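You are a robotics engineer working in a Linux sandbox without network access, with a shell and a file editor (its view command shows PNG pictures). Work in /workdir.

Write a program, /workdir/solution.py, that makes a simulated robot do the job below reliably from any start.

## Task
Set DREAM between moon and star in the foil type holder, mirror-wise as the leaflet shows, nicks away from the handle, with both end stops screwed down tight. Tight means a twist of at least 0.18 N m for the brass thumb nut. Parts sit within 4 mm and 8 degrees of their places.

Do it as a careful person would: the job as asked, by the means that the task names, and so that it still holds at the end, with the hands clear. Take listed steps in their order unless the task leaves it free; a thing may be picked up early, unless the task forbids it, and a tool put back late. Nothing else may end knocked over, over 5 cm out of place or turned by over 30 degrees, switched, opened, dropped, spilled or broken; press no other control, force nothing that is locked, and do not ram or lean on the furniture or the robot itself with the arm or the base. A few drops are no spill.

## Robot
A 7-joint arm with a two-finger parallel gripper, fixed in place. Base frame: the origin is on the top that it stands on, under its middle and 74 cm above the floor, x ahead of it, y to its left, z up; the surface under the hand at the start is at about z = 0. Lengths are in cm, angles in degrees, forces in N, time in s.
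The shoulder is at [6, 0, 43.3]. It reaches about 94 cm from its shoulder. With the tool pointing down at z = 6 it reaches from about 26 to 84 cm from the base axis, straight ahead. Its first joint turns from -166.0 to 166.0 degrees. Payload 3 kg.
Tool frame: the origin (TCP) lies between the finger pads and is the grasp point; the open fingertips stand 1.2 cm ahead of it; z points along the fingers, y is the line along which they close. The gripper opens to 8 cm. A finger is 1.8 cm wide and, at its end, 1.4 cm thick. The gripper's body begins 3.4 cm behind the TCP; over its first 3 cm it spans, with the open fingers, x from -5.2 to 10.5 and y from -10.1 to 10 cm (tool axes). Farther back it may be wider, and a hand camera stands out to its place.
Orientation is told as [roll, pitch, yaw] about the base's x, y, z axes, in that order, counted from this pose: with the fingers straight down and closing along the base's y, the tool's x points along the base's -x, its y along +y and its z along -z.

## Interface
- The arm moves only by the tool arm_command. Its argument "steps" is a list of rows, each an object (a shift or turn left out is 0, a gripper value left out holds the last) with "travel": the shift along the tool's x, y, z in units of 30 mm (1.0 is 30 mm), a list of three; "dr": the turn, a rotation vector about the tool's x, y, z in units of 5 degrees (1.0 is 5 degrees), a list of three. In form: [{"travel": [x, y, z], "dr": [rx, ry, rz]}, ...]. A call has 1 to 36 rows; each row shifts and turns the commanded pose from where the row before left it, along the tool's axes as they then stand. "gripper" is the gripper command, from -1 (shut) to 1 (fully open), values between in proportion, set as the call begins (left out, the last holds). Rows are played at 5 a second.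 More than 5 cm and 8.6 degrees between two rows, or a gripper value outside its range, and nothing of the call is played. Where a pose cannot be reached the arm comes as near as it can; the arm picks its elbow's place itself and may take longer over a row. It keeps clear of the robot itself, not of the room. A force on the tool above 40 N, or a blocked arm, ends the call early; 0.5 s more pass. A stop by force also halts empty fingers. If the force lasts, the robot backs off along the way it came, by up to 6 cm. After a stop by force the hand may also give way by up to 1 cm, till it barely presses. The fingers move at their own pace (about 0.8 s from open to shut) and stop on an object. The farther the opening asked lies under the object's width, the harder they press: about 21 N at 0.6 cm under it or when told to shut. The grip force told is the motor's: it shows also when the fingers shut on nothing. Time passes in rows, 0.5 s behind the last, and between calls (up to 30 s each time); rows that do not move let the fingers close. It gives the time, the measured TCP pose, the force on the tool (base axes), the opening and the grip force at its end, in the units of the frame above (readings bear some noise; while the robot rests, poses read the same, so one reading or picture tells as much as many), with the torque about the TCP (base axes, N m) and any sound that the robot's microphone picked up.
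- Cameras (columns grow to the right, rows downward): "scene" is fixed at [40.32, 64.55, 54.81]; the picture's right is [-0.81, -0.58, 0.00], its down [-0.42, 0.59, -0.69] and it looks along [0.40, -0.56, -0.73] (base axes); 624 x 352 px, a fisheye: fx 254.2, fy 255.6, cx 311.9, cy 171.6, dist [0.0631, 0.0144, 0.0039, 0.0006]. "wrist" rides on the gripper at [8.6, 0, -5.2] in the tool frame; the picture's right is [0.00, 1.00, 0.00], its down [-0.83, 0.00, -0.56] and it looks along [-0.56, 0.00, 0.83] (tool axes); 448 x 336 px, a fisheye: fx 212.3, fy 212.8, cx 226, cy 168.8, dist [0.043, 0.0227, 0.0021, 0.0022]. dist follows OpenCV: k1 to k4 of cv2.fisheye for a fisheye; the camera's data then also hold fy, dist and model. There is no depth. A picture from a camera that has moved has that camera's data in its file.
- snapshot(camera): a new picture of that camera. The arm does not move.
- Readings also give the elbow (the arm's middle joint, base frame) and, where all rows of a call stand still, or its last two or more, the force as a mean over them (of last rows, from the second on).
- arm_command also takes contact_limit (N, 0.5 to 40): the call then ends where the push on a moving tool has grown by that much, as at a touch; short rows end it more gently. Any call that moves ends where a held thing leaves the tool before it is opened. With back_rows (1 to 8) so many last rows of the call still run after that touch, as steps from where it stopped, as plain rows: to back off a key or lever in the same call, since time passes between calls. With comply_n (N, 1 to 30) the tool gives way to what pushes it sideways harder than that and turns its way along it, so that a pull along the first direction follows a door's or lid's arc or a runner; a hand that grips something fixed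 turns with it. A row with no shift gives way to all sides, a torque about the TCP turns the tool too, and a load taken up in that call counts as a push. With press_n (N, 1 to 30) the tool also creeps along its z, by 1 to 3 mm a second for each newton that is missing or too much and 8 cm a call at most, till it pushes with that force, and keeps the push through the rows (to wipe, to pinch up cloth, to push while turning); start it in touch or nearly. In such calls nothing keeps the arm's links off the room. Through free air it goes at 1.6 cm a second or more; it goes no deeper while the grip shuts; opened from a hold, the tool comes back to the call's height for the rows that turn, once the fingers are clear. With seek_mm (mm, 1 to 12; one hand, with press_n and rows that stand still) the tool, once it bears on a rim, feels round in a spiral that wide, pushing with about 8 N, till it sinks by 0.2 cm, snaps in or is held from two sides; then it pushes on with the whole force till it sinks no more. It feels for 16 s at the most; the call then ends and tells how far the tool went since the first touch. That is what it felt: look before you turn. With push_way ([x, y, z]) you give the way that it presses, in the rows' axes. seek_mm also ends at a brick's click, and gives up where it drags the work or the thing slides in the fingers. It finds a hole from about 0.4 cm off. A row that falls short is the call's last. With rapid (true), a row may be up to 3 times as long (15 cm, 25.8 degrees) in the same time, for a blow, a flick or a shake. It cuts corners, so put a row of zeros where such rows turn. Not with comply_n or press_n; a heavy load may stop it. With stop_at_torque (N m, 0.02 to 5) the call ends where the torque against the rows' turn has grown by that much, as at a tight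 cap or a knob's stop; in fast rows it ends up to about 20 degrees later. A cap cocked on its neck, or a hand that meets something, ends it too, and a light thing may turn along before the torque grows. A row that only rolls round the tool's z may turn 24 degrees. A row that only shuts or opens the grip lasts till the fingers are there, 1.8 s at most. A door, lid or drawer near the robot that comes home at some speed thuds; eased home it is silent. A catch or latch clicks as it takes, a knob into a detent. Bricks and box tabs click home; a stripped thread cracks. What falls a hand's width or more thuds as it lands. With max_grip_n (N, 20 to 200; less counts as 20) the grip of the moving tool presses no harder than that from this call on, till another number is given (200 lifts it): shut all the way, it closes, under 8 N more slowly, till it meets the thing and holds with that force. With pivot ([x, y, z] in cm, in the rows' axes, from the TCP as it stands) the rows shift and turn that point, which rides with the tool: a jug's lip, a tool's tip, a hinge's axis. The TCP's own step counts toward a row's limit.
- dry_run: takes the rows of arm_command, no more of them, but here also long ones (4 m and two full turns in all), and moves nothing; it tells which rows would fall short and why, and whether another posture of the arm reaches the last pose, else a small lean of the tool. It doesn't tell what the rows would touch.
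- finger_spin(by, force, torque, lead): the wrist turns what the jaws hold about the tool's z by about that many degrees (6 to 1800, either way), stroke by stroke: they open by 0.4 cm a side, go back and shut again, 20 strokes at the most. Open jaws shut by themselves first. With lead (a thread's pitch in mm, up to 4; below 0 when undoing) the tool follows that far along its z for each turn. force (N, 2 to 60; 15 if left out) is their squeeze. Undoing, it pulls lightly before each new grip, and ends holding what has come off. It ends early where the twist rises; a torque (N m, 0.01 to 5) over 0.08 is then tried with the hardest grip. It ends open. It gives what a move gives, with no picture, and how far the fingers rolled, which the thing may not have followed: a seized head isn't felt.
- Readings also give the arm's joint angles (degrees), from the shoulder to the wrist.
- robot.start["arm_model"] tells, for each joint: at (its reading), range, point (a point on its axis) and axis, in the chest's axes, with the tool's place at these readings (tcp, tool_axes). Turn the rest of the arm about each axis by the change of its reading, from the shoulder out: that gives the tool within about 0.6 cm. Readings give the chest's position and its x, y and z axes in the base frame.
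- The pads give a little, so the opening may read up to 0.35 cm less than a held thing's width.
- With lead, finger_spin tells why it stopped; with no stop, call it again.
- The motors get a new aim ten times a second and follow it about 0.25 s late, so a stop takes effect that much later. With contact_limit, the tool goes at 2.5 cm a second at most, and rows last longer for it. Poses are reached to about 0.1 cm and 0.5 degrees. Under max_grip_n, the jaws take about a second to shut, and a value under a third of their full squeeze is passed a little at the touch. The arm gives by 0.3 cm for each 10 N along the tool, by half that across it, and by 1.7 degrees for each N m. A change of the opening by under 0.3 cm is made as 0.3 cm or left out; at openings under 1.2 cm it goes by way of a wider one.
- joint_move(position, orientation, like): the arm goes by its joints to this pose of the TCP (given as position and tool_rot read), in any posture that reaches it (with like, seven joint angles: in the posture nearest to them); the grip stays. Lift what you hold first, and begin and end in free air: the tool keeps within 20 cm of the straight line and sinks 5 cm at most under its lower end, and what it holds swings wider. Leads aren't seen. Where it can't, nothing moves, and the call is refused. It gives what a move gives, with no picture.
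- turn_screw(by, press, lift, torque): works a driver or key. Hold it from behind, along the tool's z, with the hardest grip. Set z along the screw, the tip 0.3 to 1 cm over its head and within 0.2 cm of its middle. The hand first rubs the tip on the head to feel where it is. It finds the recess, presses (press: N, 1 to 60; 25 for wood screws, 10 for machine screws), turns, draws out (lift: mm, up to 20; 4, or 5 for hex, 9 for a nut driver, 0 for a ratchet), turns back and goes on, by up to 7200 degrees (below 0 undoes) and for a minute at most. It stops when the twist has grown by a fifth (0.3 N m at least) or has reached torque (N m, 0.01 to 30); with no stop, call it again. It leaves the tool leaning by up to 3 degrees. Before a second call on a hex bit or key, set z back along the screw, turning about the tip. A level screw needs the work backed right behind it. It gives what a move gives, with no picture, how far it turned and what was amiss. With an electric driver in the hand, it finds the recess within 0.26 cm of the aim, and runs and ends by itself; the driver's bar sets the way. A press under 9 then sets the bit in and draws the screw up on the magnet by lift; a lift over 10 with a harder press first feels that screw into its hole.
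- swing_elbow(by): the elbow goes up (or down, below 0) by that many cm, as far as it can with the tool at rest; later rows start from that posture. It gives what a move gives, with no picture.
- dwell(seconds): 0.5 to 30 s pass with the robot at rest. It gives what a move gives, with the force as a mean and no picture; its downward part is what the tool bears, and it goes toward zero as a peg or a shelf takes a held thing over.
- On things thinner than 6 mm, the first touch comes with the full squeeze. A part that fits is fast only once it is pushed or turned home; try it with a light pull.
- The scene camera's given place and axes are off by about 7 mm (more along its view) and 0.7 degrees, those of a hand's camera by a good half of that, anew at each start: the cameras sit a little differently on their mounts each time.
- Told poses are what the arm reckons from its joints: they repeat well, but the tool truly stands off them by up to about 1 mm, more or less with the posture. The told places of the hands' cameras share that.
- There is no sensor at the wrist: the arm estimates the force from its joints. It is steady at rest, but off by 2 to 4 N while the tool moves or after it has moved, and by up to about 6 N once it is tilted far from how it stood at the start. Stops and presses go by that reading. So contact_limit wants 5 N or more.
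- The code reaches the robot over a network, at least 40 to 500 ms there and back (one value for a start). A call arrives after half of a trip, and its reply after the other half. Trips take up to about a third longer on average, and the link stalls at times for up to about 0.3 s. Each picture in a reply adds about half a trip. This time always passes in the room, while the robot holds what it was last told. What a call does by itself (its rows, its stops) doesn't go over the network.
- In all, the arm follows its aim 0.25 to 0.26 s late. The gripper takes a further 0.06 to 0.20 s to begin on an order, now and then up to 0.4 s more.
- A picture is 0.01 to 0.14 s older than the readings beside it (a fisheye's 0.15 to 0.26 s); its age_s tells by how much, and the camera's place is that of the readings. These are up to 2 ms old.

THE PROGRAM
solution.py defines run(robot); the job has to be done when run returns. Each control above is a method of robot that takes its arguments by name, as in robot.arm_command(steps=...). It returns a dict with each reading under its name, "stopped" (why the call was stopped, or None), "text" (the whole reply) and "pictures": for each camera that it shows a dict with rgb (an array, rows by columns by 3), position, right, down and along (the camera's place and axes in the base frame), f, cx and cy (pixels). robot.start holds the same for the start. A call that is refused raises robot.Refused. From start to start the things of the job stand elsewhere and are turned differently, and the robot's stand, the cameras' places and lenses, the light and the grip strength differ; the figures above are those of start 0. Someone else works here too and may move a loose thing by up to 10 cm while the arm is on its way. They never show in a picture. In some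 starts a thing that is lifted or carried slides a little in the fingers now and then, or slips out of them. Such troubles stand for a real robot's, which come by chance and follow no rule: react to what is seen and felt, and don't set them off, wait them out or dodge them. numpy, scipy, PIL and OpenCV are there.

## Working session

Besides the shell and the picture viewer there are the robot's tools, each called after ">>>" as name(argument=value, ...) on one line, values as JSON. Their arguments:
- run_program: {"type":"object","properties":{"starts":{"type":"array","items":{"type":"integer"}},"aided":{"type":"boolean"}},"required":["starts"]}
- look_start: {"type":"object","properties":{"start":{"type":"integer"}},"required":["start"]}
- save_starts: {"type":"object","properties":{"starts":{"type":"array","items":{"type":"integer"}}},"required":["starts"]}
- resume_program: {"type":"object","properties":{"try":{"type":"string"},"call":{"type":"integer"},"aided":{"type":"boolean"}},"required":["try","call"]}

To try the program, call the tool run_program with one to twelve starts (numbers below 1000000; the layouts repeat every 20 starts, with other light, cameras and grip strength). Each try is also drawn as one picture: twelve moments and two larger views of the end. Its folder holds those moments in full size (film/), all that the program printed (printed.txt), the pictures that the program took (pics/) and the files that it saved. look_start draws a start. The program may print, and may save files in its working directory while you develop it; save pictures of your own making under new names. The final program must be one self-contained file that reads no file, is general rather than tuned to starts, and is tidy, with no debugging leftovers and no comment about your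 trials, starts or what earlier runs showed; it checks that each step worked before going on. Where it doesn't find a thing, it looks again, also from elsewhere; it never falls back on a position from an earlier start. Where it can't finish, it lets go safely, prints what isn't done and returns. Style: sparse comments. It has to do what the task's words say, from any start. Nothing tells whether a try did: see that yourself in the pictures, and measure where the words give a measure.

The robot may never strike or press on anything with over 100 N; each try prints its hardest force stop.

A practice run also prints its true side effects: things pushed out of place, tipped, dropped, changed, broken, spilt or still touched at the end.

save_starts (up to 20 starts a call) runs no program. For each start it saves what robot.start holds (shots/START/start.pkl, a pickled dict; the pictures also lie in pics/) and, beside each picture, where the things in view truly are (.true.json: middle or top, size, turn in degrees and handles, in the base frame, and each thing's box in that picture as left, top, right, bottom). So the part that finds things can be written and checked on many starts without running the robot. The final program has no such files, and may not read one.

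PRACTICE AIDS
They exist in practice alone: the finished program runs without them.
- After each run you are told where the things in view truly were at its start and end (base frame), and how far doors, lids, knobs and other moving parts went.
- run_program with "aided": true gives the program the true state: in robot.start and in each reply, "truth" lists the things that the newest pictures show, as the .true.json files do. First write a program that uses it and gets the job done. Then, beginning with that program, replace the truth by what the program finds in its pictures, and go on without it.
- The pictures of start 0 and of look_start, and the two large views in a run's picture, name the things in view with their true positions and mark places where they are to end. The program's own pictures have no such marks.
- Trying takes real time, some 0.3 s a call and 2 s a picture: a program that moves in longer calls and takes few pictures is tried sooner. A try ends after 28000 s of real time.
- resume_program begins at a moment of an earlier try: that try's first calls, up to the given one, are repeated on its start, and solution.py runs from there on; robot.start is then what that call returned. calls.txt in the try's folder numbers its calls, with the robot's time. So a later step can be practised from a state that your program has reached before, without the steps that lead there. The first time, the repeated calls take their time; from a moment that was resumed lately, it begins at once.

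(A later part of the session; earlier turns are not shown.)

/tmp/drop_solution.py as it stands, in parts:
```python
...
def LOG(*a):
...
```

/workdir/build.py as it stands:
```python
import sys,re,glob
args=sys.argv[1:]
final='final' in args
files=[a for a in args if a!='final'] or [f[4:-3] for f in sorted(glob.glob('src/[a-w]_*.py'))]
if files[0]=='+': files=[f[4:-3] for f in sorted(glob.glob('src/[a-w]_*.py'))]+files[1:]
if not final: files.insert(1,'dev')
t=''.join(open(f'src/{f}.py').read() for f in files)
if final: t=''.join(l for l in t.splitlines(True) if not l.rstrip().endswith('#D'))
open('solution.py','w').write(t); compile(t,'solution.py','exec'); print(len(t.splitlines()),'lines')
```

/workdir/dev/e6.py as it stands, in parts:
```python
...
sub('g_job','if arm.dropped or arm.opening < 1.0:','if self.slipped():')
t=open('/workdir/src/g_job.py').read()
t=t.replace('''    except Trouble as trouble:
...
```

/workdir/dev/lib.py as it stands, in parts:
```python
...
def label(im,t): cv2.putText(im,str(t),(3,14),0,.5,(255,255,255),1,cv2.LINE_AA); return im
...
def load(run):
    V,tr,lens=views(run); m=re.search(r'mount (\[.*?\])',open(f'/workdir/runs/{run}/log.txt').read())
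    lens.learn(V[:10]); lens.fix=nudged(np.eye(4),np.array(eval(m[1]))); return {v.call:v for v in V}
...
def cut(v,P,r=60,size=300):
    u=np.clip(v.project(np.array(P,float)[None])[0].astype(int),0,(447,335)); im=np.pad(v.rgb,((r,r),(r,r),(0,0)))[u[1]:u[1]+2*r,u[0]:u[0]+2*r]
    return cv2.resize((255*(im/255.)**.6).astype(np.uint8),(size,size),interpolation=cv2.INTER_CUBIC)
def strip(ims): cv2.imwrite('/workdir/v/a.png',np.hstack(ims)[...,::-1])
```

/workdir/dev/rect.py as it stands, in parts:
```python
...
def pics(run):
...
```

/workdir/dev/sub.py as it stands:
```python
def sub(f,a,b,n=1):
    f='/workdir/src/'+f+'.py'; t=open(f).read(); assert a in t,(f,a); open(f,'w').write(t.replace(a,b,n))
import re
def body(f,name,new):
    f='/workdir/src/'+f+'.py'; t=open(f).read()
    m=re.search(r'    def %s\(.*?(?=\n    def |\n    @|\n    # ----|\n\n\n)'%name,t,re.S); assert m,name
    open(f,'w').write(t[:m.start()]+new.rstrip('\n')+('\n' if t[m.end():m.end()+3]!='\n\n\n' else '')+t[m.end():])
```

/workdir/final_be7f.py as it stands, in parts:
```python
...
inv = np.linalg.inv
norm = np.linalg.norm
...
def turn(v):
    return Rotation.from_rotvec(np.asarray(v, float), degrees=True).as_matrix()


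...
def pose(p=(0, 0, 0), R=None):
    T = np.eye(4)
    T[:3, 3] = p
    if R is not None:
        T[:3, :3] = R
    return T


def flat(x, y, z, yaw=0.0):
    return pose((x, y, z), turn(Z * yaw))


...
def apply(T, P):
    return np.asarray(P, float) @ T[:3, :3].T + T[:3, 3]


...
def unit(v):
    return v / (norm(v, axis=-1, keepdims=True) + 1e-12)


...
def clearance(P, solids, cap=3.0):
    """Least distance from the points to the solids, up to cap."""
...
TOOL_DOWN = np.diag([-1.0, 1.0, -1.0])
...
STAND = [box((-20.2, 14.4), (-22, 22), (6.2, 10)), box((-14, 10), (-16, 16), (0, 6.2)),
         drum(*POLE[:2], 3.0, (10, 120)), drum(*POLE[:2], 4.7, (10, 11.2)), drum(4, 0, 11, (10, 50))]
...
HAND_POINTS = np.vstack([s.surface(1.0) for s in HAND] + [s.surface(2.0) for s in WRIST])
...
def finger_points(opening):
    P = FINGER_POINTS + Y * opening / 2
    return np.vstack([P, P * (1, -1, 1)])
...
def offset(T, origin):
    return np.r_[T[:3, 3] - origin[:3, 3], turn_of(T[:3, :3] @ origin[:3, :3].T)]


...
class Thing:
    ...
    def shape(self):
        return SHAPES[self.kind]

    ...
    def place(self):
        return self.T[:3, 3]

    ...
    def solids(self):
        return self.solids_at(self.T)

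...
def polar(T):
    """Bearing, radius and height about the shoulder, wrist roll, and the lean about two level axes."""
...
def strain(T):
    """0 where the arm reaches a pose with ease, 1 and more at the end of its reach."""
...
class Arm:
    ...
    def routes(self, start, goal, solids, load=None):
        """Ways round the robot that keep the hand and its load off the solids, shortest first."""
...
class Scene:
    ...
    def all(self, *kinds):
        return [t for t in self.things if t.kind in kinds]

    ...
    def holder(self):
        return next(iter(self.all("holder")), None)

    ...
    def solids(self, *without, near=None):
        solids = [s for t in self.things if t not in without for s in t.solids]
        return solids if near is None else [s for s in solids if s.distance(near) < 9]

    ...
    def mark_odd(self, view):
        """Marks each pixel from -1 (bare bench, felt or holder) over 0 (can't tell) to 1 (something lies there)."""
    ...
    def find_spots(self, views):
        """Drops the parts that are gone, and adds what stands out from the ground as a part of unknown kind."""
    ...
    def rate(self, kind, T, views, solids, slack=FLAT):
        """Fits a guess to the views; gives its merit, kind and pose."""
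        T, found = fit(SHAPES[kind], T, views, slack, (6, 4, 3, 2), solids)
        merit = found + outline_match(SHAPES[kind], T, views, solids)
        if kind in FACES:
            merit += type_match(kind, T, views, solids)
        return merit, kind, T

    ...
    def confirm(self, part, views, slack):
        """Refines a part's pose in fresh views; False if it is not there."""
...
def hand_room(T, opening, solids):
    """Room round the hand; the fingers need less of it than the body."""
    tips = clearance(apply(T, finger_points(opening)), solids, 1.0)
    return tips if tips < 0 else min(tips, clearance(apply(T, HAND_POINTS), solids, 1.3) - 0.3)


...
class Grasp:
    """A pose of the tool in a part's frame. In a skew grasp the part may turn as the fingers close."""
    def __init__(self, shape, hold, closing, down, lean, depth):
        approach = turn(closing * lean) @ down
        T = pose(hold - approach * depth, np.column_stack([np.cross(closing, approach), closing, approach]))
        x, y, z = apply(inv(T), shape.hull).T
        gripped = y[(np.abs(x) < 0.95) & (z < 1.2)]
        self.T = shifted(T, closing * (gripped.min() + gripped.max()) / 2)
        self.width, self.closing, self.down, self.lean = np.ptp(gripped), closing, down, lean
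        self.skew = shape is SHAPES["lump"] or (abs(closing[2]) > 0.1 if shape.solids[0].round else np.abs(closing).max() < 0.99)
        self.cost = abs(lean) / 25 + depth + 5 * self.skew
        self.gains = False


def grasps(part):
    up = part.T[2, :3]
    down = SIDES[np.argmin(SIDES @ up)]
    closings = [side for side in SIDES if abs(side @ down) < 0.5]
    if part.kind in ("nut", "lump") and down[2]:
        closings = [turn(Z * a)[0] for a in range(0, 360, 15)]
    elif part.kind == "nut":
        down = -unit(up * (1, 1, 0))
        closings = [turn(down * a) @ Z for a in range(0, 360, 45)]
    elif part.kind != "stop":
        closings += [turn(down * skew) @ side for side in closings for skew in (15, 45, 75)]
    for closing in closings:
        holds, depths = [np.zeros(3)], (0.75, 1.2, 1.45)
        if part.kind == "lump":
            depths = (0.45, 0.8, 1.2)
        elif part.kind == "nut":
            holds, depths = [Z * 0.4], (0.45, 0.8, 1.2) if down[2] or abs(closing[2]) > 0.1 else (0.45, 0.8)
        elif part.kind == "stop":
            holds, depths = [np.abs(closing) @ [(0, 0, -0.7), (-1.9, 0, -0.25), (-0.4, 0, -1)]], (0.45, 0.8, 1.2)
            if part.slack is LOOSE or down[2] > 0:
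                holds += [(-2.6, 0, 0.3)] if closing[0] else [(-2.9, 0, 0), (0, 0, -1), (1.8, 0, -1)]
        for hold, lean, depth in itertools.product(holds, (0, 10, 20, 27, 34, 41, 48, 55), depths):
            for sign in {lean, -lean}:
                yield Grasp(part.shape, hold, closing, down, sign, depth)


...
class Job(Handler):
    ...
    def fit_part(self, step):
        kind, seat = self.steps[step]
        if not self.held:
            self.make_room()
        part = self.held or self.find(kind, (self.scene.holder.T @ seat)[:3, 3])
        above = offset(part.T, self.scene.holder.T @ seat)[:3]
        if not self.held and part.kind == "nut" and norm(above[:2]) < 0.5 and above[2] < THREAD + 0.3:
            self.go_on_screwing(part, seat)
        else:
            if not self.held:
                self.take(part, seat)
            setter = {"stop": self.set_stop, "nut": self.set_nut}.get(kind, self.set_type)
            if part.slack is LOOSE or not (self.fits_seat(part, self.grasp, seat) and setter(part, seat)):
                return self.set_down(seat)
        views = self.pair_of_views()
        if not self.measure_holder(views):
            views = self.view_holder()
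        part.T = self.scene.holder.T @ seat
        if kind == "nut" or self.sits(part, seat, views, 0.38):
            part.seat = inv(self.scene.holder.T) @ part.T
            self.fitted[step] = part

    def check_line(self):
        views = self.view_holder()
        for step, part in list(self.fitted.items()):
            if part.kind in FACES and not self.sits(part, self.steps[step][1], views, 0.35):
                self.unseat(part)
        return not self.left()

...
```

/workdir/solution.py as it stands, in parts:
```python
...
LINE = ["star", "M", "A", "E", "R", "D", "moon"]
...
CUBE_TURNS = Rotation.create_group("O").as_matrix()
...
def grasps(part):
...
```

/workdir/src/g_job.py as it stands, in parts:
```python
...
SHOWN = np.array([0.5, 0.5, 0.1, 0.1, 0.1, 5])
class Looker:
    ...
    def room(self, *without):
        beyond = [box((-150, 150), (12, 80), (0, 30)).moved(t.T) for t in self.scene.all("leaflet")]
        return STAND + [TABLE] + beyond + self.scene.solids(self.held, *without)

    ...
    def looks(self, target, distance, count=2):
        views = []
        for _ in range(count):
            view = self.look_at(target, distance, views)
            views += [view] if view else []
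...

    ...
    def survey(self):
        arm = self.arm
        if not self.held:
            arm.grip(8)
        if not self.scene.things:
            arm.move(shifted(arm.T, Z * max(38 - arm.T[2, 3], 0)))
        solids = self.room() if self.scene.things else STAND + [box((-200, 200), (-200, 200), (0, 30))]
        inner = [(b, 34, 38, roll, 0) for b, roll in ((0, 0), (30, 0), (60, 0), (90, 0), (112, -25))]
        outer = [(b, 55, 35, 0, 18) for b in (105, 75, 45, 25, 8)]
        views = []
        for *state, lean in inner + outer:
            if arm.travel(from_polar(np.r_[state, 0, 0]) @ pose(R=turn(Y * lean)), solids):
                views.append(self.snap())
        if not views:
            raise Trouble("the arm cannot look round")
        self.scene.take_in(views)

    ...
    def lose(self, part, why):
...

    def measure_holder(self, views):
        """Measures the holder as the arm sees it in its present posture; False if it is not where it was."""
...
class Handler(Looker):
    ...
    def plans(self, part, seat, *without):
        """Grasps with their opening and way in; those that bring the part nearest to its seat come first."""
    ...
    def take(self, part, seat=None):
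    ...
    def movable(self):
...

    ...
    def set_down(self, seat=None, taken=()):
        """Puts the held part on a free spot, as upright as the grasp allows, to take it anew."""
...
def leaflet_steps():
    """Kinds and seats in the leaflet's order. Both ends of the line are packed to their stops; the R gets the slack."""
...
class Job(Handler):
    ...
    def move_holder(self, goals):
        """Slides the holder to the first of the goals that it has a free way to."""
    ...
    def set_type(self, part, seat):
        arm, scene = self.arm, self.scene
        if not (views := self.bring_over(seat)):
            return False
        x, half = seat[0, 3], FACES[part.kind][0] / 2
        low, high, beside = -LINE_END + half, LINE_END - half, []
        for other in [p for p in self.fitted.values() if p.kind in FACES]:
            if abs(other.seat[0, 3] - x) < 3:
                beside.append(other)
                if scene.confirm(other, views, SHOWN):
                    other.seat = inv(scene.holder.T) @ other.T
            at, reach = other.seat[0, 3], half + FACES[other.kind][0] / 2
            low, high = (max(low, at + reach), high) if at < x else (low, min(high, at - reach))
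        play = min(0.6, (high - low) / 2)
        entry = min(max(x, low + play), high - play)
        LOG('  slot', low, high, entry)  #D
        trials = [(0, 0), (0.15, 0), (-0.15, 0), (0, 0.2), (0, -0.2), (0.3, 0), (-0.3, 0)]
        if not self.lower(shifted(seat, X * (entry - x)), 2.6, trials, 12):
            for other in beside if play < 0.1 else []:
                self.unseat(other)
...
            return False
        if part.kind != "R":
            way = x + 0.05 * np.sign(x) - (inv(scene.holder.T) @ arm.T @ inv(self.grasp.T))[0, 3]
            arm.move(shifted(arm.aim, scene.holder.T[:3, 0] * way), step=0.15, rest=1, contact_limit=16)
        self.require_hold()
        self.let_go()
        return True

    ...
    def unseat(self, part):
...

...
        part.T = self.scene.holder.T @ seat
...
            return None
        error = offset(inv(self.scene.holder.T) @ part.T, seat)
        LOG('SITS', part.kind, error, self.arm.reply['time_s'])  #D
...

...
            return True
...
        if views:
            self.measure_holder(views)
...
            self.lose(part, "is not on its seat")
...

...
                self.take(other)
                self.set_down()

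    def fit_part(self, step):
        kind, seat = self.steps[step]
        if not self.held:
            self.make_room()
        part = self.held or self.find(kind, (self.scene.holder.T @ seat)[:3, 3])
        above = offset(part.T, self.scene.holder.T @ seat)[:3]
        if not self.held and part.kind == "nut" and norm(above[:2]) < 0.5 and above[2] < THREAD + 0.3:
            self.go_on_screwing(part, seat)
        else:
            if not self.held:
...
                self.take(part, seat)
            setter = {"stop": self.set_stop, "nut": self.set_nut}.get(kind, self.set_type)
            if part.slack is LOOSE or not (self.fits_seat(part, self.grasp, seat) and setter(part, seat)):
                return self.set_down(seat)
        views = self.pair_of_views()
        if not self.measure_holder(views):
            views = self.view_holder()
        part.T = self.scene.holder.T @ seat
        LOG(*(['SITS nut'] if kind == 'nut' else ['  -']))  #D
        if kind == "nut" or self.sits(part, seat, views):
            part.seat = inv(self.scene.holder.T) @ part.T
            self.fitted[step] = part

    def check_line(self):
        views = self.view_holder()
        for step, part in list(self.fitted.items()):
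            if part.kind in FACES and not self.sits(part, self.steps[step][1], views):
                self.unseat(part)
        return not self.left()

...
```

```bash
cd /workdir/dev && python3 - <<'E'
from sub import *
t=open('/workdir/src/g_job.py').read()
if 'def shows_seated' not in t:
    a=t.index('    def sits(self'); b=t.index('    def fit_part(')
    t=t[:a]+'''    def shows_seated(self, part, seat, views):
        """Whether the views show the part on its seat; None where they do not show it."""
        part.T = self.scene.holder.T @ seat
        if not (views and self.scene.confirm(part, views, SHOWN)):
            return None
        error = offset(inv(self.scene.holder.T) @ part.T, seat)
        LOG('SITS', part.kind, error, self.arm.reply['time_s'])  #D
        return norm(error[:2]) < 0.36 and abs(error[2]) < 0.38 and norm(error[3:]) < 7

    def sits(self, part, seat, views):
        """Whether the part is on its seat, with a closer look where the views leave doubt."""
        if self.shows_seated(part, seat, views):
            return True
        LOG('TROUBLE doubt', part.kind)  #D
        views = self.looks((self.scene.holder.T @ seat)[:3, 3], 15, 3)
        if views:
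            self.measure_holder(views)
        if (seated := self.shows_seated(part, seat, views)) is None:
            self.lose(part, "is not on its seat")
        return bool(seated)

    def clear_seat(self, part, seat):
        """Sets aside loose parts that stand on or against the seat."""
        body = apply(self.scene.holder.T @ seat, part.shape.skin)
        for other in self.movable():
            if other is not part and clearance(body, other.solids) < 0.3:
                self.take(other)
                self.set_down()

'''+t[b:]
    open('/workdir/src/g_job.py','w').write(t)
    sub('g_job','''            if not self.held:
                self.take(part, seat)
''','''            if not self.held:
                self.clear_seat(part, seat)
                self.take(part, seat)
''')
    sub('g_job','self.sits(part, seat, views, 0.38)','self.sits(part, seat, views)')
    sub('g_job','self.steps[step][1], views, 0.35)','self.steps[step][1], views)')
    sub('g_job','''                self.unseat(other)
            return False
''','''                self.unseat(other)
            self.missed = [(scene.holder.T @ seat)[:3, 3]]
            return False
''')
E
cat > t212.py <<'E'
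import sys; sys.argv=sys.argv[:1]
exec(open('/workdir/dev/rect.py').read())
class A: pass
h=Job.__new__(Job); h.scene=sc=Scene(); h.held=None; h.arm=A(); h.arm.T=flat(10,35,12,0)@pose(R=TOOL_DOWN)
R=Thing('R',flat(3.3,20.8,2.2,-9))
sc.things=[Thing('holder',flat(35.2,28.9,0,1)),Thing('board',flat(1.5,30.3,0,-1)),Thing('K',flat(8.4,22.7,2.2,-1)),R,Thing('leaflet',flat(28.7,56.6,0,-3))]
P=list(h.plans(R,leaflet_steps()[-1][1])); print(len(P))
for g,o,w in P[:6]:
    T=R.T@g.T; print(g.closing,g.lean,g.skew,round(o,1),'strain %.2f room %.2f'%(strain(T),hand_room(T,o,h.room(R))),polar(T).round())
ks,get,lens=pics('028_start212'); c=np.array([3.3,20.8,2.4]); ims=[]
near=[n for n in ks if n>850 and norm(get(n).eye-c)<20]; print(near[:30])
for n in near[:3]+near[-1:]: ims.append(label(np.ascontiguousarray(cut(get(n),c,90,250)),n))
strip(ims)
E
python3 t212.py; tail -42 ../runs/028_start212/calls.txt | awk '{print $NF}' | uniq -c | tr -s ' \n' ' '; tail -2 ../runs/028_start212/calls.txt
```

```text
0
[881, 884, 887, 892, 970, 973, 992, 998, 1026, 1044, 1063, 1136, 1154, 1173, 1191, 1283]
 1 arm_command 1 snapshot 1 dry_run 1 arm_command 1 snapshot 1 dry_run 1 arm_command 1 snapshot 1 dry_run 1 arm_command 1 snapshot 1 dry_run 1 arm_command 1 snapshot 1 dry_run 1 arm_command 1 snapshot 1 dry_run 1 arm_command 1 snapshot 1 dry_run 1 arm_command 1 snapshot 1 dry_run 1 arm_command 1 snapshot 1 dry_run 1 arm_command 1 snapshot 1 dry_run 1 arm_command 1 snapshot 1 dry_run 1 arm_command 1 snapshot 1 dry_run 1 arm_command 1 snapshot 1 dry_run 1 arm_command 1 snapshot 1 arm_command 1226 1888.8 s snapshot
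1227 1894.1 s arm_command
```

View /workdir/v/a.png

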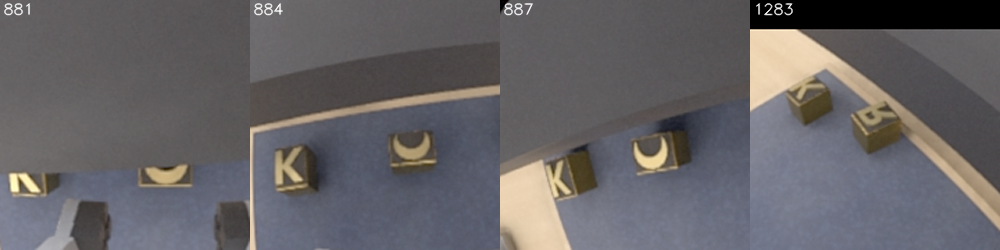

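```bash
cd /workdir/dev && sed -i '/^ks,get/,$d' t212.py && cat >> t212.py <<'E'
sol=h.room(R)
for lean in (41,48,55,62):
  for c in (X,-X):
    o=''
    for depth in (0.75,1.2,1.45,1.8):
        g=[g for g in (Grasp(R.shape,np.zeros(3),c,-Z,s*lean,depth) for s in(1,-1)) if (R.T@g.T)[1,2]<0][0]; T=R.T@g.T
        o+=' | s%.2f tips%.2f body%.2f'%(strain(T),clearance(apply(T,finger_points(g.width+.8)),sol),clearance(apply(T,HAND_POINTS),sol))
    if T[2,0]>0: print(lean,'camup',o)
E
python3 t212.py; grep -h "take " ../runs/0[12]*/log.txt | grep -o "lean -\?[0-9]*" | tr -d - | sort | uniq -c | tr -s ' \n' ' '; python3 - <<'E'
import pickle,glob
s=pickle.load(open(glob.glob('/workdir/shots/*/start.pkl')[0],'rb')); print(s['arm_model']['range'])
E
```

```text
0
41 camup  | s0.00 tips-0.10 body-0.93 | s0.00 tips0.13 body-0.85 | s0.00 tips0.22 body-1.04 | s0.00 tips0.20 body-0.84
48 camup  | s0.00 tips-0.29 body-0.47 | s0.00 tips-0.08 body-0.64 | s0.00 tips0.09 body-0.61 | s0.00 tips0.22 body-0.35
55 camup  | s0.00 tips-0.35 body-0.53 | s0.00 tips-0.35 body-0.42 | s0.00 tips-0.27 body-0.27 | s0.00 tips-0.07 body-0.07
62 camup  | s0.00 tips-0.40 body-0.47 | s0.00 tips-0.41 body-0.59 | s0.00 tips-0.44 body-0.49 | s0.00 tips-0.43 body-0.58
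 773 lean 0 39 lean 10 47 lean 20 42 lean 27 54 lean 34 15 lean 41 34 lean 48 1 lean 55 [[-164.0, 164.0], [-99.0, 99.0], [-164.0, 164.0], [6.0, 174.0], [-164.0, 164.0], [-33.0, 179.0], [-209.0, 119.0]]
```

```bash
cd /workdir/dev; sed -i '/^sol=/,$d' t212.py && cat >> t212.py <<'E'
sol=h.room(R)
for yaw in (0,9):
 for lean in (48,51,53,55):
  for c in (X,-X):
    o=''; c=turn(Z*yaw)@c
    for depth in (1.8,2.0,2.2,2.4):
        g=[g for g in (Grasp(R.shape,np.zeros(3),c,-Z,s*lean,depth) for s in(1,-1)) if (R.T@g.T)[1,2]<0][0]; T=R.T@g.T
        B=apply(T,HAND_POINTS)
        o+=' | %.2f %.2f/%.2f'%(clearance(apply(T,finger_points(g.width+.8)),sol),clearance(B,STAND),clearance(B,sol[5:]))
    if T[2,0]>0: print(yaw,lean,o)
E
python3 t212.py
```

```text
0
0 48  | 0.22 -0.35/0.88 | 0.21 -0.20/1.01 | 0.23 -0.06/1.14 | 0.32 0.09/1.28
0 51  | 0.16 -0.09/0.47 | 0.18 0.06/0.59 | 0.18 0.21/0.72 | 0.20 0.37/0.85
0 53  | 0.05 0.07/0.20 | 0.17 0.23/0.32 | 0.17 0.39/0.44 | 0.16 0.55/0.56
0 55  | -0.07 0.24/-0.07 | 0.05 0.40/0.04 | 0.14 0.56/0.16 | 0.15 0.72/0.27
9 48  | 0.32 1.26/0.88 | 0.40 1.41/1.01 | 0.43 1.56/1.14 | 0.49 1.71/1.28
9 51  | 0.16 1.52/0.47 | 0.33 1.68/0.59 | 0.41 1.83/0.72 | 0.42 1.99/0.85
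9 53  | 0.07 1.69/0.20 | 0.27 1.85/0.32 | 0.41 2.01/0.44 | 0.41 2.17/0.56
9 55  | 0.09 1.86/-0.07 | 0.26 2.02/0.04 | 0.41 2.18/0.16 | 0.41 2.35/0.27
```

```bash
cd /workdir/dev && export OMP_NUM_THREADS=1 && sed -i '/^sol=/,$d' t212.py && cat >> t212.py <<'E'
import time; t0=time.time(); n=0
for y in (22.5,21.5,20.8,20.2):
    o=''
    for yaw in (-9,-4,6,20,25,32,38,55,64,80):
        R.T=flat(1.5,y,2.2,yaw); p=next(h.plans(R,None),None); o+='X' if p else '.'; n+=1
    print(y,o,end='  ')
print('%.1fs each'%((time.time()-t0)/n))
E
python3 t212.py; python3 - <<'E'
from sub import *
sub('f_plan','for skew in (15, 45, 75)]','''for skew in (15, 45, 75)]
        along_stand = unit(part.T[0, :3] * (down == 0))
        closings += [along_stand, -along_stand]''')
sub('f_plan','holds, depths = [np.zeros(3)], (0.75, 1.2, 1.45)','holds, depths = [np.zeros(3)], (0.75, 1.2, 1.45, 1.8)')
sub('f_plan','''            for sign in {lean, -lean}:
''','''            for sign in {lean, -lean} if depth < 1.5 or lean > 40 else ():
''')
sub('f_plan','else np.abs(closing).max() < 0.99)','else np.abs(closing).max() < 1)')
sub('f_plan','self.cost = abs(lean) / 25 + depth + 5 * self.skew','self.cost = abs(lean) / 25 + depth + 3 * (depth > 1.5) + 5 * self.skew')
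E
python3 t212.py
```

```text
0
22.5 XXXXX.XXXX  21.5 XXXX..X..X  20.8 ..........  20.2 ..........  0.4s each
2
[-0.99 -0.16 -0.  ] 41 True 3.0 strain 0.00 room 0.33 [97. 22.  4.  7.  5. 41.]
[-0.99 -0.16 -0.  ] 48 True 3.0 strain 0.00 room 0.32 [97. 22.  3.  7.  6. 48.]
22.5 XXXXXXXXXX  21.5 XXXXXXXXXX  20.8 XXXXXXXXXX  20.2 XXXXX.X.XX  0.6s each
```

```bash
cd /workdir && cat > dev/tg.py <<'E'
exec(open('/workdir/dev/lib.py').read())
n=0
for k in LINE:
    for R in CUBE_TURNS[::2]:
        for yaw in (0,7,33): n+=len(list(grasps(Thing(k,pose((0,0,1),turn(Z*yaw)@R)))))
print(n,'grasps ok')
E
python3 dev/tg.py; cat > src/x_unseat.py <<'E'

_check, _shows = Job.check_line, Job.shows_seated
def _check_line(self):
    if not hasattr(self, 'bad'):
        x = (self.home if self.home is not None else self.scene.holder.T)[0, 3]
        self.bad = {'moon': False, 'D': False} if x > 40 else {'A': None} if x > 30 else {'star': False, 'M': None, 'R': False}
    try:
        return _check(self)
    finally:
        self.bad = {}
def _shows_seated(self, part, seat, views):
    r = _shows(self, part, seat, views)
    return getattr(self, 'bad', {}).get(part.kind, r)
Job.check_line, Job.shows_seated = _check_line, _shows_seated
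E
python3 build.py + x_unseat
```

```text
231336 grasps ok
2237 lines
```

>>> run_program(starts=[212,217,210])

```text
start 212: the program ran to its end; ended at 1571 s after 1075 calls; force stops 0; side effects: none; picture: runs/030_start212/film.png
truly, at the start (base frame, cm): foil type holder middle [33.0, 30.0, 1.7], turned 0.0 degrees; star ornament middle [70.6, 16.2, 1.2], turned 65.0 degrees; brass letter m middle [-2.0, 29.5, 2.4], turned -178.0 degrees; brass letter a middle [57.3, 26.4, 2.4], turned -14.0 degrees; brass letter e middle [5.0, 29.4, 2.4], turned 5.0 degrees; brass letter r middle [-5.6, 22.9, 2.4], turned -7.0 degrees; brass letter d middle [68.6, 31.6, 2.4], turned -92.0 degrees; moon ornament middle [1.4, 22.8, 2.4], turned 86.0 degrees; black end stop middle [-3.7, 36.3, 2.5], turned 138.0 degrees; black end stop middle [59.3, 42.5, 2.5], turned 51.0 degrees; brass thumb nut middle [6.4, 33.6, 2.2], turned 1.0 degrees; brass thumb nut middle [74.9, 41.3, 2.2], turned 170.0 degrees; brass letter p middle [64.2, 25.4, 2.4], turned -11.0 degrees; brass letter l middle [61.7, 32.5, 2.4], turned 175.0 degrees
truly, at the end (base frame, cm): foil type holder middle [33.3, 30.2, 1.7], turned 0.0 degrees; star ornament middle [26.7, 26.3, 3.6], turned 0.0 degrees; brass letter m middle [29.3, 26.3, 3.6], turned 0.0 degrees; brass letter a middle [31.7, 26.3, 3.6], turned 0.0 degrees; brass letter e middle [33.9, 26.3, 3.6], turned 2.0 degrees; brass letter r middle [36.0, 26.3, 3.6], turned 0.0 degrees; brass letter d middle [38.1, 26.2, 3.6], turned 0.0 degrees; moon ornament middle [40.2, 26.3, 3.6], turned 0.0 degrees; black end stop middle [22.3, 26.3, 2.3], turned 180.0 degrees; black end stop middle [44.4, 26.2, 2.3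], turned 0.0 degrees; brass thumb nut middle [20.6, 26.3, 2.7], turned -18.0 degrees; brass thumb nut middle [46.1, 26.3, 2.7], turned -99.0 degrees; brass letter k middle [8.4, 22.7, 2.4], turned -1.0 degrees; brass letter l middle [61.7, 32.5, 2.4], turned 175.0 degrees; foil type leaflet middle [28.7, 56.6, 13.3], turned -3.0 degrees; brass letter p middle [64.2, 25.4, 2.4], turned -11.0 degrees
Looking again: the A slipped out of the fingers.
Looking again: the E slipped out of the fingers.
Looking again: the E slipped out of the fingers.

start 217: the program ran to its end; ended at 1353 s after 791 calls; force stops 0; side effects: none; picture: runs/030_start217/film.png
truly, at the start (base frame, cm): foil type holder middle [43.0, 30.0, 1.7], turned 0.0 degrees; star ornament middle [86.7, 19.1, 1.2], turned -38.0 degrees; brass letter m middle [6.7, 30.8, 2.4], turned 176.0 degrees; brass letter a middle [67.1, 25.1, 2.4], turned -8.0 degrees; brass letter e middle [13.6, 30.0, 2.4], turned -1.0 degrees; brass letter r middle [2.4, 24.6, 2.4], turned -13.0 degrees; brass letter d middle [74.2, 29.8, 2.4], turned -179.0 degrees; moon ornament middle [9.4, 23.8, 2.4], turned 80.0 degrees; black end stop middle [6.3, 38.7, 2.5], turned -7.0 degrees; black end stop middle [69.9, 39.6, 2.5], turned -2.0 degrees; brass thumb nut middle [10.7, 47.5, 1.0], turned 98.0 degrees; brass thumb nut middle [61.7, 28.5, 1.2], turned -115.0 degrees; first type board middle [10.2, 31.2, 0.6], turned -7.0 degrees; foil type leaflet middle [42.7, 57.5, 13.3], turned 4.0 degrees; brass letter k middle [16.3, 23.0, 2.4], turned -7.0 degrees; dollar coin middle [18.0, 79.0, 18.1], turned -90.0 degrees
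truly, at the end (base frame, cm): foil type holder middle [43.0, 29.9, 1.7], turned 0.0 degrees; star ornament middle [36.4, 26.1, 3.6], turned 0.0 degrees; brass letter m middle [38.9, 26.1, 3.6], turned 0.0 degrees; brass letter a middle [41.4, 26.1, 3.6], turned 0.0 degrees; brass letter e middle [43.4, 26.0, 3.6], turned 0.0 degrees; brass letter r middle [45.4, 26.1, 3.6], turned 0.0 degrees; brass letter d middle [47.9, 26.0, 3.6], turned 0.0 degrees; moon ornament middle [49.9, 26.0, 3.6], turned 0.0 degrees; black end stop middle [31.9, 26.1, 2.3], turned 180.0 degrees; black end stop middle [54.1, 26.0, 2.3], turned 0.0 degrees; brass thumb nut middle [30.2, 26.1, 2.7], turned 23.0 degrees; brass thumb nut middle [55.8, 26.0, 2.7], turned 120.0 degrees; brass letter k middle [16.3, 23.0, 2.4], turned -7.0 degrees; first type board middle [10.2, 31.2, 0.6], turned -7.0 degrees; foil type leaflet middle [42.7, 57.5, 13.3], turned 4.0 degrees; brass letter l middle [70.9, 31.7, 2.4], turned -179.0 degrees

start 210: the program ran to its end; ended at 1815 s after 1079 calls; force stops 0; side effects: none; picture: runs/030_start210/film.png
truly, at the start (base frame, cm): foil type holder middle [23.0, 30.0, 1.7], turned 0.0 degrees; star ornament middle [47.3, 18.3, 1.2], turned -153.0 degrees; brass letter m middle [-14.9, 29.7, 2.4], turned 163.0 degrees; brass letter a middle [49.1, 22.8, 2.4], turned 71.0 degrees; brass letter e middle [-4.7, 27.6, 2.4], turned 169.0 degrees; brass letter r middle [-18.0, 23.5, 2.4], turned -17.0 degrees; brass letter d middle [58.7, 30.6, 2.4], turned -88.0 degrees; moon ornament middle [-11.2, 22.2, 2.4], turned 76.0 degrees; black end stop middle [-13.1, 37.3, 2.5], turned -11.0 degrees; black end stop middle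 [49.8, 37.7, 2.5], turned -149.0 degrees; brass thumb nut middle [-5.5, 49.3, 1.0], turned -142.0 degrees; brass thumb nut middle [55.1, 45.2, 1.3], turned 177.0 degrees; brass letter l middle [51.7, 31.2, 2.4], turned 179.0 degrees; brass letter p middle [54.7, 24.2, 2.4], turned -7.0 degrees; second type board middle [55.3, 31.7, 0.6], turned -4.0 degrees; foil type leaflet middle [21.8, 59.1, 13.3], turned -1.0 degrees
truly, at the end (base frame, cm): foil type holder middle [25.4, 37.4, 1.7], turned 1.0 degrees; star ornament middle [18.9, 33.5, 3.6], turned 1.0 degrees; brass letter m middle [21.5, 33.4, 3.6], turned 1.0 degrees; brass letter a middle [23.9, 33.5, 3.6], turned 1.0 degrees; brass letter e middle [26.0, 33.5, 3.6], turned 1.0 degrees; brass letter r middle [27.9, 33.6, 3.6], turned 1.0 degrees; brass letter d middle [30.3, 33.6, 3.6], turned 1.0 degrees; moon ornament middle [32.3, 33.6, 3.6], turned 1.0 degrees; black end stop middle [14.5, 33.3, 2.3], turned 180.0 degrees; black end stop middle [36.5, 33.8, 2.3], turned 1.0 degrees; brass thumb nut middle [12.7, 33.3, 2.7], turned 152.0 degrees; brass thumb nut middle [38.2, 33.7, 2.7], turned -46.0 degrees; foil type leaflet middle [21.8, 59.1, 13.3], turned -1.0 degrees; first type board middle [-9.7, 29.5, 0.6], turned -11.0 degrees; brass letter l middle [51.7, 31.2, 2.4], turned 179.0 degrees; brass letter p middle [54.7, 24.2, 2.4], turned -7.0 degrees
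Not done: the last check and the holder's return (the holder cannot be slid to where the hand has room).
```

```bash
cd /workdir; W=2000 dev/ss 030 | sed 's/ drag@[0-9]* .* moon@\(6\|7\|8\)[0-9]* \(dn \)\?D@/ .. D@/' | cut -c1-520; tail -9 runs/030_start210/log.txt | cut -c1-150; grep "  id " runs/030_start210/log.txt | tail -6 | cut -c1-125; grep "  dry " runs/030_start210/log.txt | tail -2 | cut -c1-220
```

```text
030_start210 .. D@892 R@892 !doubt R@892 R@901 dn star@977 B Bx2 B M@1034 B R@1072 A@1078 E@1078 moon@1078 D@1078 star@1078 M@1078 R@1078 !holder cannot be slid to where hand has room@1078x3
030_start212 .. D@922 dn R@977 star@983 M@983 A@983 !doubt A@983 A@992 E@992 moon@992 D@992 R@992 A@1045 star@1051 M@1051 E@1051 moon@1051 D@1051 R@1051 A@1051 drag@1053 star@1074 M@1074 E@1074 moon@1074 D@1074 R@1074 A@1074
030_start217 stop@98x2 nut@241 dn nut@374 dn star@434 dn M@482 A@511 dn E@560 moon@600 D@633 dn R@680 star@686 M@686 A@686 E@686 moon@686 !doubt moon@686 moon@695 D@695 !doubt D@695 D@704 R@704 dn moon@752 D@784 star@790 M@790 A@790 E@790 R@790 moon@790 D@790
    ~~~~~~~~^^
  File "solution.py", line 2195, in work
    self.persist(self.put_holder_back, 3)
    ~~~~~~~~~~~~^^^^^^^^^^^^^^^^^^^^^^^^^
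  File "solution.py", line 2183, in persist
    raise Trouble(reason)
<run_path>.Trouble: the holder cannot be slid to where the hand has room

1079|251   mv 2 [17.7,33.67,16.0] [-0.07,-0.02,-0.06] [-0.2, 50.0, 179.7] F [1.9,-0.2,-0.2] w 3.40 {'contact_limit': 15}
913|232   id [56.84,23.67,2.4] L 0.58 0.39 False <[55.85,22.65,2.2] yaw -90.1 up [-0.0,0.0,1.0]> [21, 48]
916|233   id [56.84,23.67,2.4] L 0.53 0.31 False <[55.59,24.52,2.2] yaw 173.3 up [-0.0,0.0,1.0]> [9, 21, 48]
919|234   id [56.84,23.67,2.4] L 0.51 0.25 False <[55.61,24.57,2.2] yaw 172.6 up [-0.0,0.0,1.0]> [9, 21, 16]
922|235   id [56.84,23.67,2.4] L 0.48 0.24 False <[55.61,24.64,2.2] yaw 172.5 up [-0.0,-0.0,1.0]> [9, 16, 21]
926|237   id [56.84,23.67,2.4] L 0.48 0.24 False <[55.61,24.64,2.2] yaw 172.5 up [-0.0,-0.0,1.0]> [9, 16, 21]
929|238   id [56.84,23.67,2.4] L 0.39 0.22 False <[55.62,24.45,2.2] yaw 172.7 up [0.0,-0.0,1.0]> [9, 14, 16]
```

```bash
cd /workdir && awk -F'|' '$1>=892' runs/030_start210/log.txt | grep "  id \|take \|set down\|board?\|  slot\|BLOCKED" | grep -v "56.84,23.67" | sed 's/ up \[-\?0.0,-\?0.0,1.0\]//' | cut -c1-128 | head -24; grep "drag\|thing board" runs/030_start210/log.txt | sed 's/ up \[[^]]*\]//g' | cut -c1-120; grep "  holder" runs/030_start210/log.txt | tail -1
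```

```text
910|230   id [21.3,33.83,3.6] M 2.49 1.75 False <[21.46,33.56,3.4] yaw 0.3> [25, 25]
931|239 take M <[21.46,33.56,3.4] yaw 0.3> close [-0.0,-1.0,-0.0] lean 0 [0.0,0.0,1.2] 3.90
939|240 set down <[41.88,9.89,1.04] yaw -60.0>
947|241 take star <[18.9,33.51,3.48] yaw 0.1> close [-0.0,-1.0,-0.0] lean 0 [0.0,0.0,1.2] 3.90
964|242   slot -6.61 -3.99 -6.01
979|244 take M <[41.8,10.1,1.0] yaw -59.9> close [-0.0,-1.0,-0.0] lean 0 [0.0,0.0,1.2] 3.90
996|246   slot -3.85 -3.95 -3.90
998|246 BLOCKED 0 0 [0.01,-0.03,1.8,-0.23,0.06,-0.18]
1005|246 BLOCKED 0.15 0 [-0.05,-0.05,1.86,0.21,0.2,0.26]
1012|247 BLOCKED -0.15 0 [-0.04,0.01,1.86,0.21,0.3,0.16]
1019|247 BLOCKED 0 0.20 [0.0,0.05,0.52,0.31,0.2,0.16]
1036|248 take R <[28.06,33.67,3.43] yaw 0.2> close [-0.0,-1.0,-0.0] lean 10 [-0.25,0.0,1.43] 3.90
1053|249   slot 2.39 2.74 2.57
1058|249 BLOCKED 0 0 [0.01,-0.05,2.16,-0.18,0.02,-0.01]
56|32   thing board <[55.24,31.69,-0.01] yaw 175.5>
56|32   thing board <[-9.69,29.59,-0.0] yaw 169.1>
58|33 drag <[23.01,26.19,0.01] yaw -0.0> <[26.02,33.69,0.01] yaw -0.0>
1078|251   holder 0.70 [0.03,0.01,-0.03,0.04,0.01,-0.17] <[25.42,33.64,0.03] yaw 0.9 up [0.0,0.0,1.0]>
```

```bash
cd /workdir && grep "  mv " runs/030_start210/log.txt | tail -4 | cut -c1-130; grep -c . runs/030_start210/calls.txt; tail -3 runs/030_start210/calls.txt; grep "SITS" runs/030_start210/log.txt | tail -3 | cut -c1-70; grep "thing leaflet" runs/030_start210/log.txt; cat > dev/t210.py <<'E'
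exec(open('/workdir/dev/lib.py').read())
V=load('030_start210'); v=V[max(V)]
h=Job.__new__(Job); h.scene=sc=Scene(); h.held=None; h.arm=a=Arm.__new__(Arm); a.T=a.aim=v.tool; a.opening=3.4
H=flat(25.42,33.64,0.03,0.9); h.home=flat(23.01,26.19,0,0)
sc.things=[Thing('holder',H),Thing('board',flat(55.24,31.69,0,175.5)),Thing('board',flat(-9.69,29.59,0,169.1)),Thing('leaflet',flat(21.8,59.1,0,-1))]
for k,s in leaflet_steps():
    t=Thing(k,H@s); t.seat=s; sc.things.append(t)
print(polar(a.T),'strain',strain(a.T),'room',clearance(apply(a.T,a.body(None)),h.room()))
def go(T,onward=()):
    r=next(a.routes(a.aim,T,h.room()),None); print('go',polar(T).round(),r and len(r)); 
    if r: raise SystemExit
    return False
h.go=go
try: h.move_holder([h.home])
except Trouble as e: print(e)
E
python3 dev/t210.py
```

```text
1072|250   mv 2 [27.76,33.64,9.27] [-0.07,-0.02,-0.01] [-0.1, 6.8, -179.0] F [0.6,-0.5,-0.3] w 3.40
1074|250   mv 5 [23.22,33.63,13.34] [-0.04,0.05,0.02] [0.0, 18.0, 179.9] F [1.15,-0.16,-0.96] w 3.40
1077|251   mv 7 [17.78,33.63,10.54] [-0.08,0.04,-0.02] [-0.2, 50.1, 179.7] F [2.33,-0.13,-0.3] w 3.40
1079|251   mv 2 [17.7,33.67,16.0] [-0.07,-0.02,-0.06] [-0.2, 50.0, 179.7] F [1.9,-0.2,-0.2] w 3.40 {'contact_limit': 15}
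1079
1077 1810.8 s arm_command
1078 1811.0 s snapshot
1079 1814.8 s arm_command
1078|251 SITS star [0.07,-0.02,0.05,-0.01,0.01,-0.18] 1810.80
1078|251 SITS M [0.07,-0.07,-0.01,-0.0,0.0,-0.11] 1810.80
1078|251 SITS R [-0.13,-0.01,0.03,-0.0,-0.01,-0.88] 1810.80
56|32   thing leaflet <[21.82,59.25,0.0] yaw -1.4 up [-0.0,-0.0,1.0]>
[  70.84   35.64   10.52 -108.96  -47.34  -16.41] strain 0 room 1.9057696856184327
go [  58.   40.    7. -123.    0.   -0.] 7
```

```bash
cd /workdir; sed -i '/^print(polar/,$d' dev/t210.py && cat >> dev/t210.py <<'E'
sc.lens=v.lens
sc.things=[t for t in sc.things if t.kind!='M']+[Thing('L',flat(51.7,31.2,2.2,179)),Thing('P',flat(54.7,24.2,2.2,-7))]
for t in sc.all('star','R'): t.seat=None
ks=[k for k in V if 901<k<931]; print(ks)
vs=[V[k] for k in ks[:2]]
for w in vs: sc.mark_odd(w)
sc.find_spots(vs); print([(t.kind,t.place) for t in sc.all('brass','black')])
for k in ks[2:]:
    C=V[k].camera; print(k,C[:3,3]+C[:3,2]*(C[2,3]-2)/-C[2,2],end=' ')
E
python3 dev/t210.py; echo; grep "  thing" runs/030_start210/log.txt | awk '{print $3,$4}' | tr '\n' ' '
```

```text
[904, 907, 910, 913, 916, 919, 922, 926, 929]
[('brass', array([21.25, 33.6 ,  3.6 ])), ('brass', array([-4.24, 21.03,  2.4 ])), ('brass', array([53.5 , 31.44,  2.4 ])), ('brass', array([-6.15, 19.47,  2.4 ])), ('brass', array([56.9 , 23.55,  2.4 ]))]
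910 [23.51 33.94  2.  ] 913 [53.3  31.59  2.  ] 916 [53.2  31.94  2.  ] 919 [54.01 31.71  2.  ] 922 [52.84 31.23  2.  ] 926 [54.19 31.08  2.  ] 929 [56.93 24.42  2.  ] 
board <[55.24,31.69,-0.01] board <[-9.69,29.59,-0.0] holder <[23.01,26.19,0.01] leaflet <[21.82,59.25,0.0] A <[49.13,22.9,2.2] L <[51.7,31.21,2.2] P <[54.65,24.26,2.2] D <[58.65,30.65,2.2] nut <[-5.46,49.39,1.0] stop <[-13.08,37.41,2.5] E <[-4.68,27.72,2.2] R <[-17.98,23.59,2.2] M <[-14.85,29.81,2.2] stop <[49.79,37.68,2.5] nut <[55.07,45.23,1.28] moon <[-11.12,22.24,2.2] star <[47.29,18.35,1.0] 
```

```bash
cd /workdir && W=2000 dev/ss 030_start210 | cut -c1-330; awk -F'|' '$1>57 && $1<892' runs/030_start210/log.txt | grep "  id " | sed 's/ up \[-\?0.0,-\?0.0,1.0\]//' | cut -c1-125 | head -14; grep -n "def between" -A5 src/a_geom.py
```

```text
030_start210 drag@58 stop@116 !stop gone@124 stop@178 B B B B nut@353 dnx2 B Bx2 B nut@517 dn star@565 dn M@613 A@645 dn E@694 dn moon@791 D@823 dn R@868 star@874 !doubt star@874 star@883 M@883 !doubt M@883 M@892 A@892 E@892 moon@892 D@892 R@892 !doubt R@892 R@901 dn star@977 B Bx2 B M@1034 B R@1072 A@1078 E@1078 moon@1078 D@107
133|43   id [-6.16,36.34,2.4] stop 1.85 1.46 False <[-6.02,36.39,2.5] yaw -13.0> [19, 26, 30]
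133|44   id [-4.21,20.79,2.4] K 2.35 1.81 False <[-4.33,20.92,2.2] yaw -10.0> [24, 36, 29]
136|46   id [10.43,33.18,1.2] nut 0.32 0.32 False <[10.78,32.66,1.28] yaw 138.8 up [0.66,0.75,0.0]> [17, 42]
726|104   id [41.75,9.68,1.2] moon 2.32 1.45 False <[41.61,9.63,1.0] yaw 14.0> [17, 28, 28]
729|105   id [12.02,0.51,1.2] nut 0.81 0.80 False <[11.53,0.71,1.28] yaw -39.5 up [-0.64,-0.77,0.0]> [17, 48]
729|106   id [11.86,3.52,1.2] nut 0.69 0.65 False <[11.29,2.36,1.28] yaw -29.1 up [-0.49,-0.87,0.0]> [16, 47]
732|107   id [11.86,3.52,1.2] nut 0.64 0.64 False <[11.08,2.46,1.28] yaw -45.8 up [-0.72,-0.7,0.0]> [16, 19, 47]
735|112   id [22.93,30.57,2.3] nut 0.93 0.88 False <[22.79,30.76,2.38] yaw 14.9 up [0.26,-0.97,0.0]> [19, 37, 41]
735|116   id [19.51,30.57,2.3] nut 0.88 0.86 False <[20.05,30.79,2.1] yaw -0.2 up [0.0,0.0,-1.0]> [21, 38, 43]
735|120   id [26.68,30.6,2.3] nut 0.91 0.87 False <[26.66,30.78,2.38] yaw 14.5 up [0.25,-0.97,0.0]> [17, 36, 39]
735|124   id [30.1,30.38,1.2] nut 1.10 0.84 False <[29.01,30.65,2.38] yaw 1.8 up [0.03,-1.0,0.0]> [17, 36, 37]
735|124   id [23.26,46.13,1.2] nut 0.43 0.41 False <[24.15,46.33,1.28] yaw 32.0 up [0.53,-0.85,0.0]> [26, 50]
738|128   id [22.93,30.57,2.3] nut 0.49 0.47 False <[23.13,31.54,2.1] yaw 0.0 up [-0.0,0.0,-1.0]> [9, 19, 37]
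738|132   id [19.51,30.57,2.3] nut 0.88 0.86 False <[20.05,30.79,2.1] yaw -0.2 up [0.0,0.0,-1.0]> [21, 38, 43]
69:def between(A, B, share):
70-    spin = turn_of(A[:3, :3].T @ B[:3, :3])
71-    return pose(A[:3, 3] * (1 - share) + B[:3, 3] * share, A[:3, :3] @ turn(spin * share))
72-
73-
74-class Solid:
```

```bash
cd /workdir; grep "  id \[[123][0-9.]*,30\.[3-6]" runs/030_start210/log.txt | awk '{a[$3]=a[$3]" "$5} END{for(k in a)print k,a[k]}'; cat > dev/t210b.py <<'E'
exec(open('/workdir/dev/lib.py').read())
V=load('030_start210'); sc=Scene(); ks=[k for k in V if 712<k<727]; sc.lens=V[ks[0]].lens
H=flat(25.42,33.64,0.03,0.9)
sc.things=[Thing('holder',H),Thing('board',flat(55.24,31.69,0,175.5)),Thing('board',flat(-9.69,29.59,0,169.1)),Thing('leaflet',flat(21.8,59.1,0,-1)),Thing('L',flat(51.7,31.2,2.2,179)),Thing('P',flat(54.7,24.2,2.2,-7)),Thing('D',flat(58.65,30.65,2.2,-88))]
for k,s in leaflet_steps()[:8]:
    t=Thing(k,H@s); t.seat=s; sc.things.append(t)
vs=[V[k] for k in ks[-3:-1]]
for w in vs: sc.mark_odd(w)
sc.find_spots(vs); print(ks,[(t.kind,t.place.round(1).tolist()) for t in sc.all('brass','black')])
ims=[]
for w in vs:
    u=copy.copy(w); u.rgb=np.uint8((w.odd+1)*127)[...,None].repeat(3,2); ims+=[cut(x,(24,31,1),70,250) for x in (w,u)]
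strip(ims)
sc.things=[t for t in sc.things if t.kind not in('brass','black','D')]
for k,s in leaflet_steps()[8:]:
    t=Thing(k,H@s); t.seat=s; sc.things.append(t)
vs=[V[k] for k in sorted(V)[-2:]]
for w in vs: sc.mark_odd(w)
print([round(sc.rate(t.kind,t.T,vs,sc.solids(t,near=t.place),SHOWN)[0],2).item() for t in sc.seated])
E
python3 dev/t210b.py
```

```text
[30.1,30.38,1.2]  1.10 1.10 1.02 1.02 1.02
[26.68,30.6,2.3]  0.91 0.50 0.64 0.53 0.66 0.60
[19.51,30.57,2.3]  0.88 0.88 0.85 0.94 0.70 0.81
[22.93,30.57,2.3]  0.93 0.49 0.59 0.54 0.61 0.57 0.57
[713, 720, 723, 726] [('brass', [41.8, 9.7, 1.2]), ('brass', [20.0, 30.8, 2.2]), ('brass', [26.1, 30.9, 2.2]), ('brass', [23.0, 30.8, 2.2]), ('brass', [29.3, 30.5, 1.2]), ('brass', [12.0, 0.5, 1.2]), ('brass', [23.2, 45.9, 1.2]), ('brass', [11.9, 3.5, 1.2])]
[0.89, 0.85, 1.47, 1.59, 2.2, 2.4, 2.34, 2.41, 2.26, 2.38, 2.36]
```

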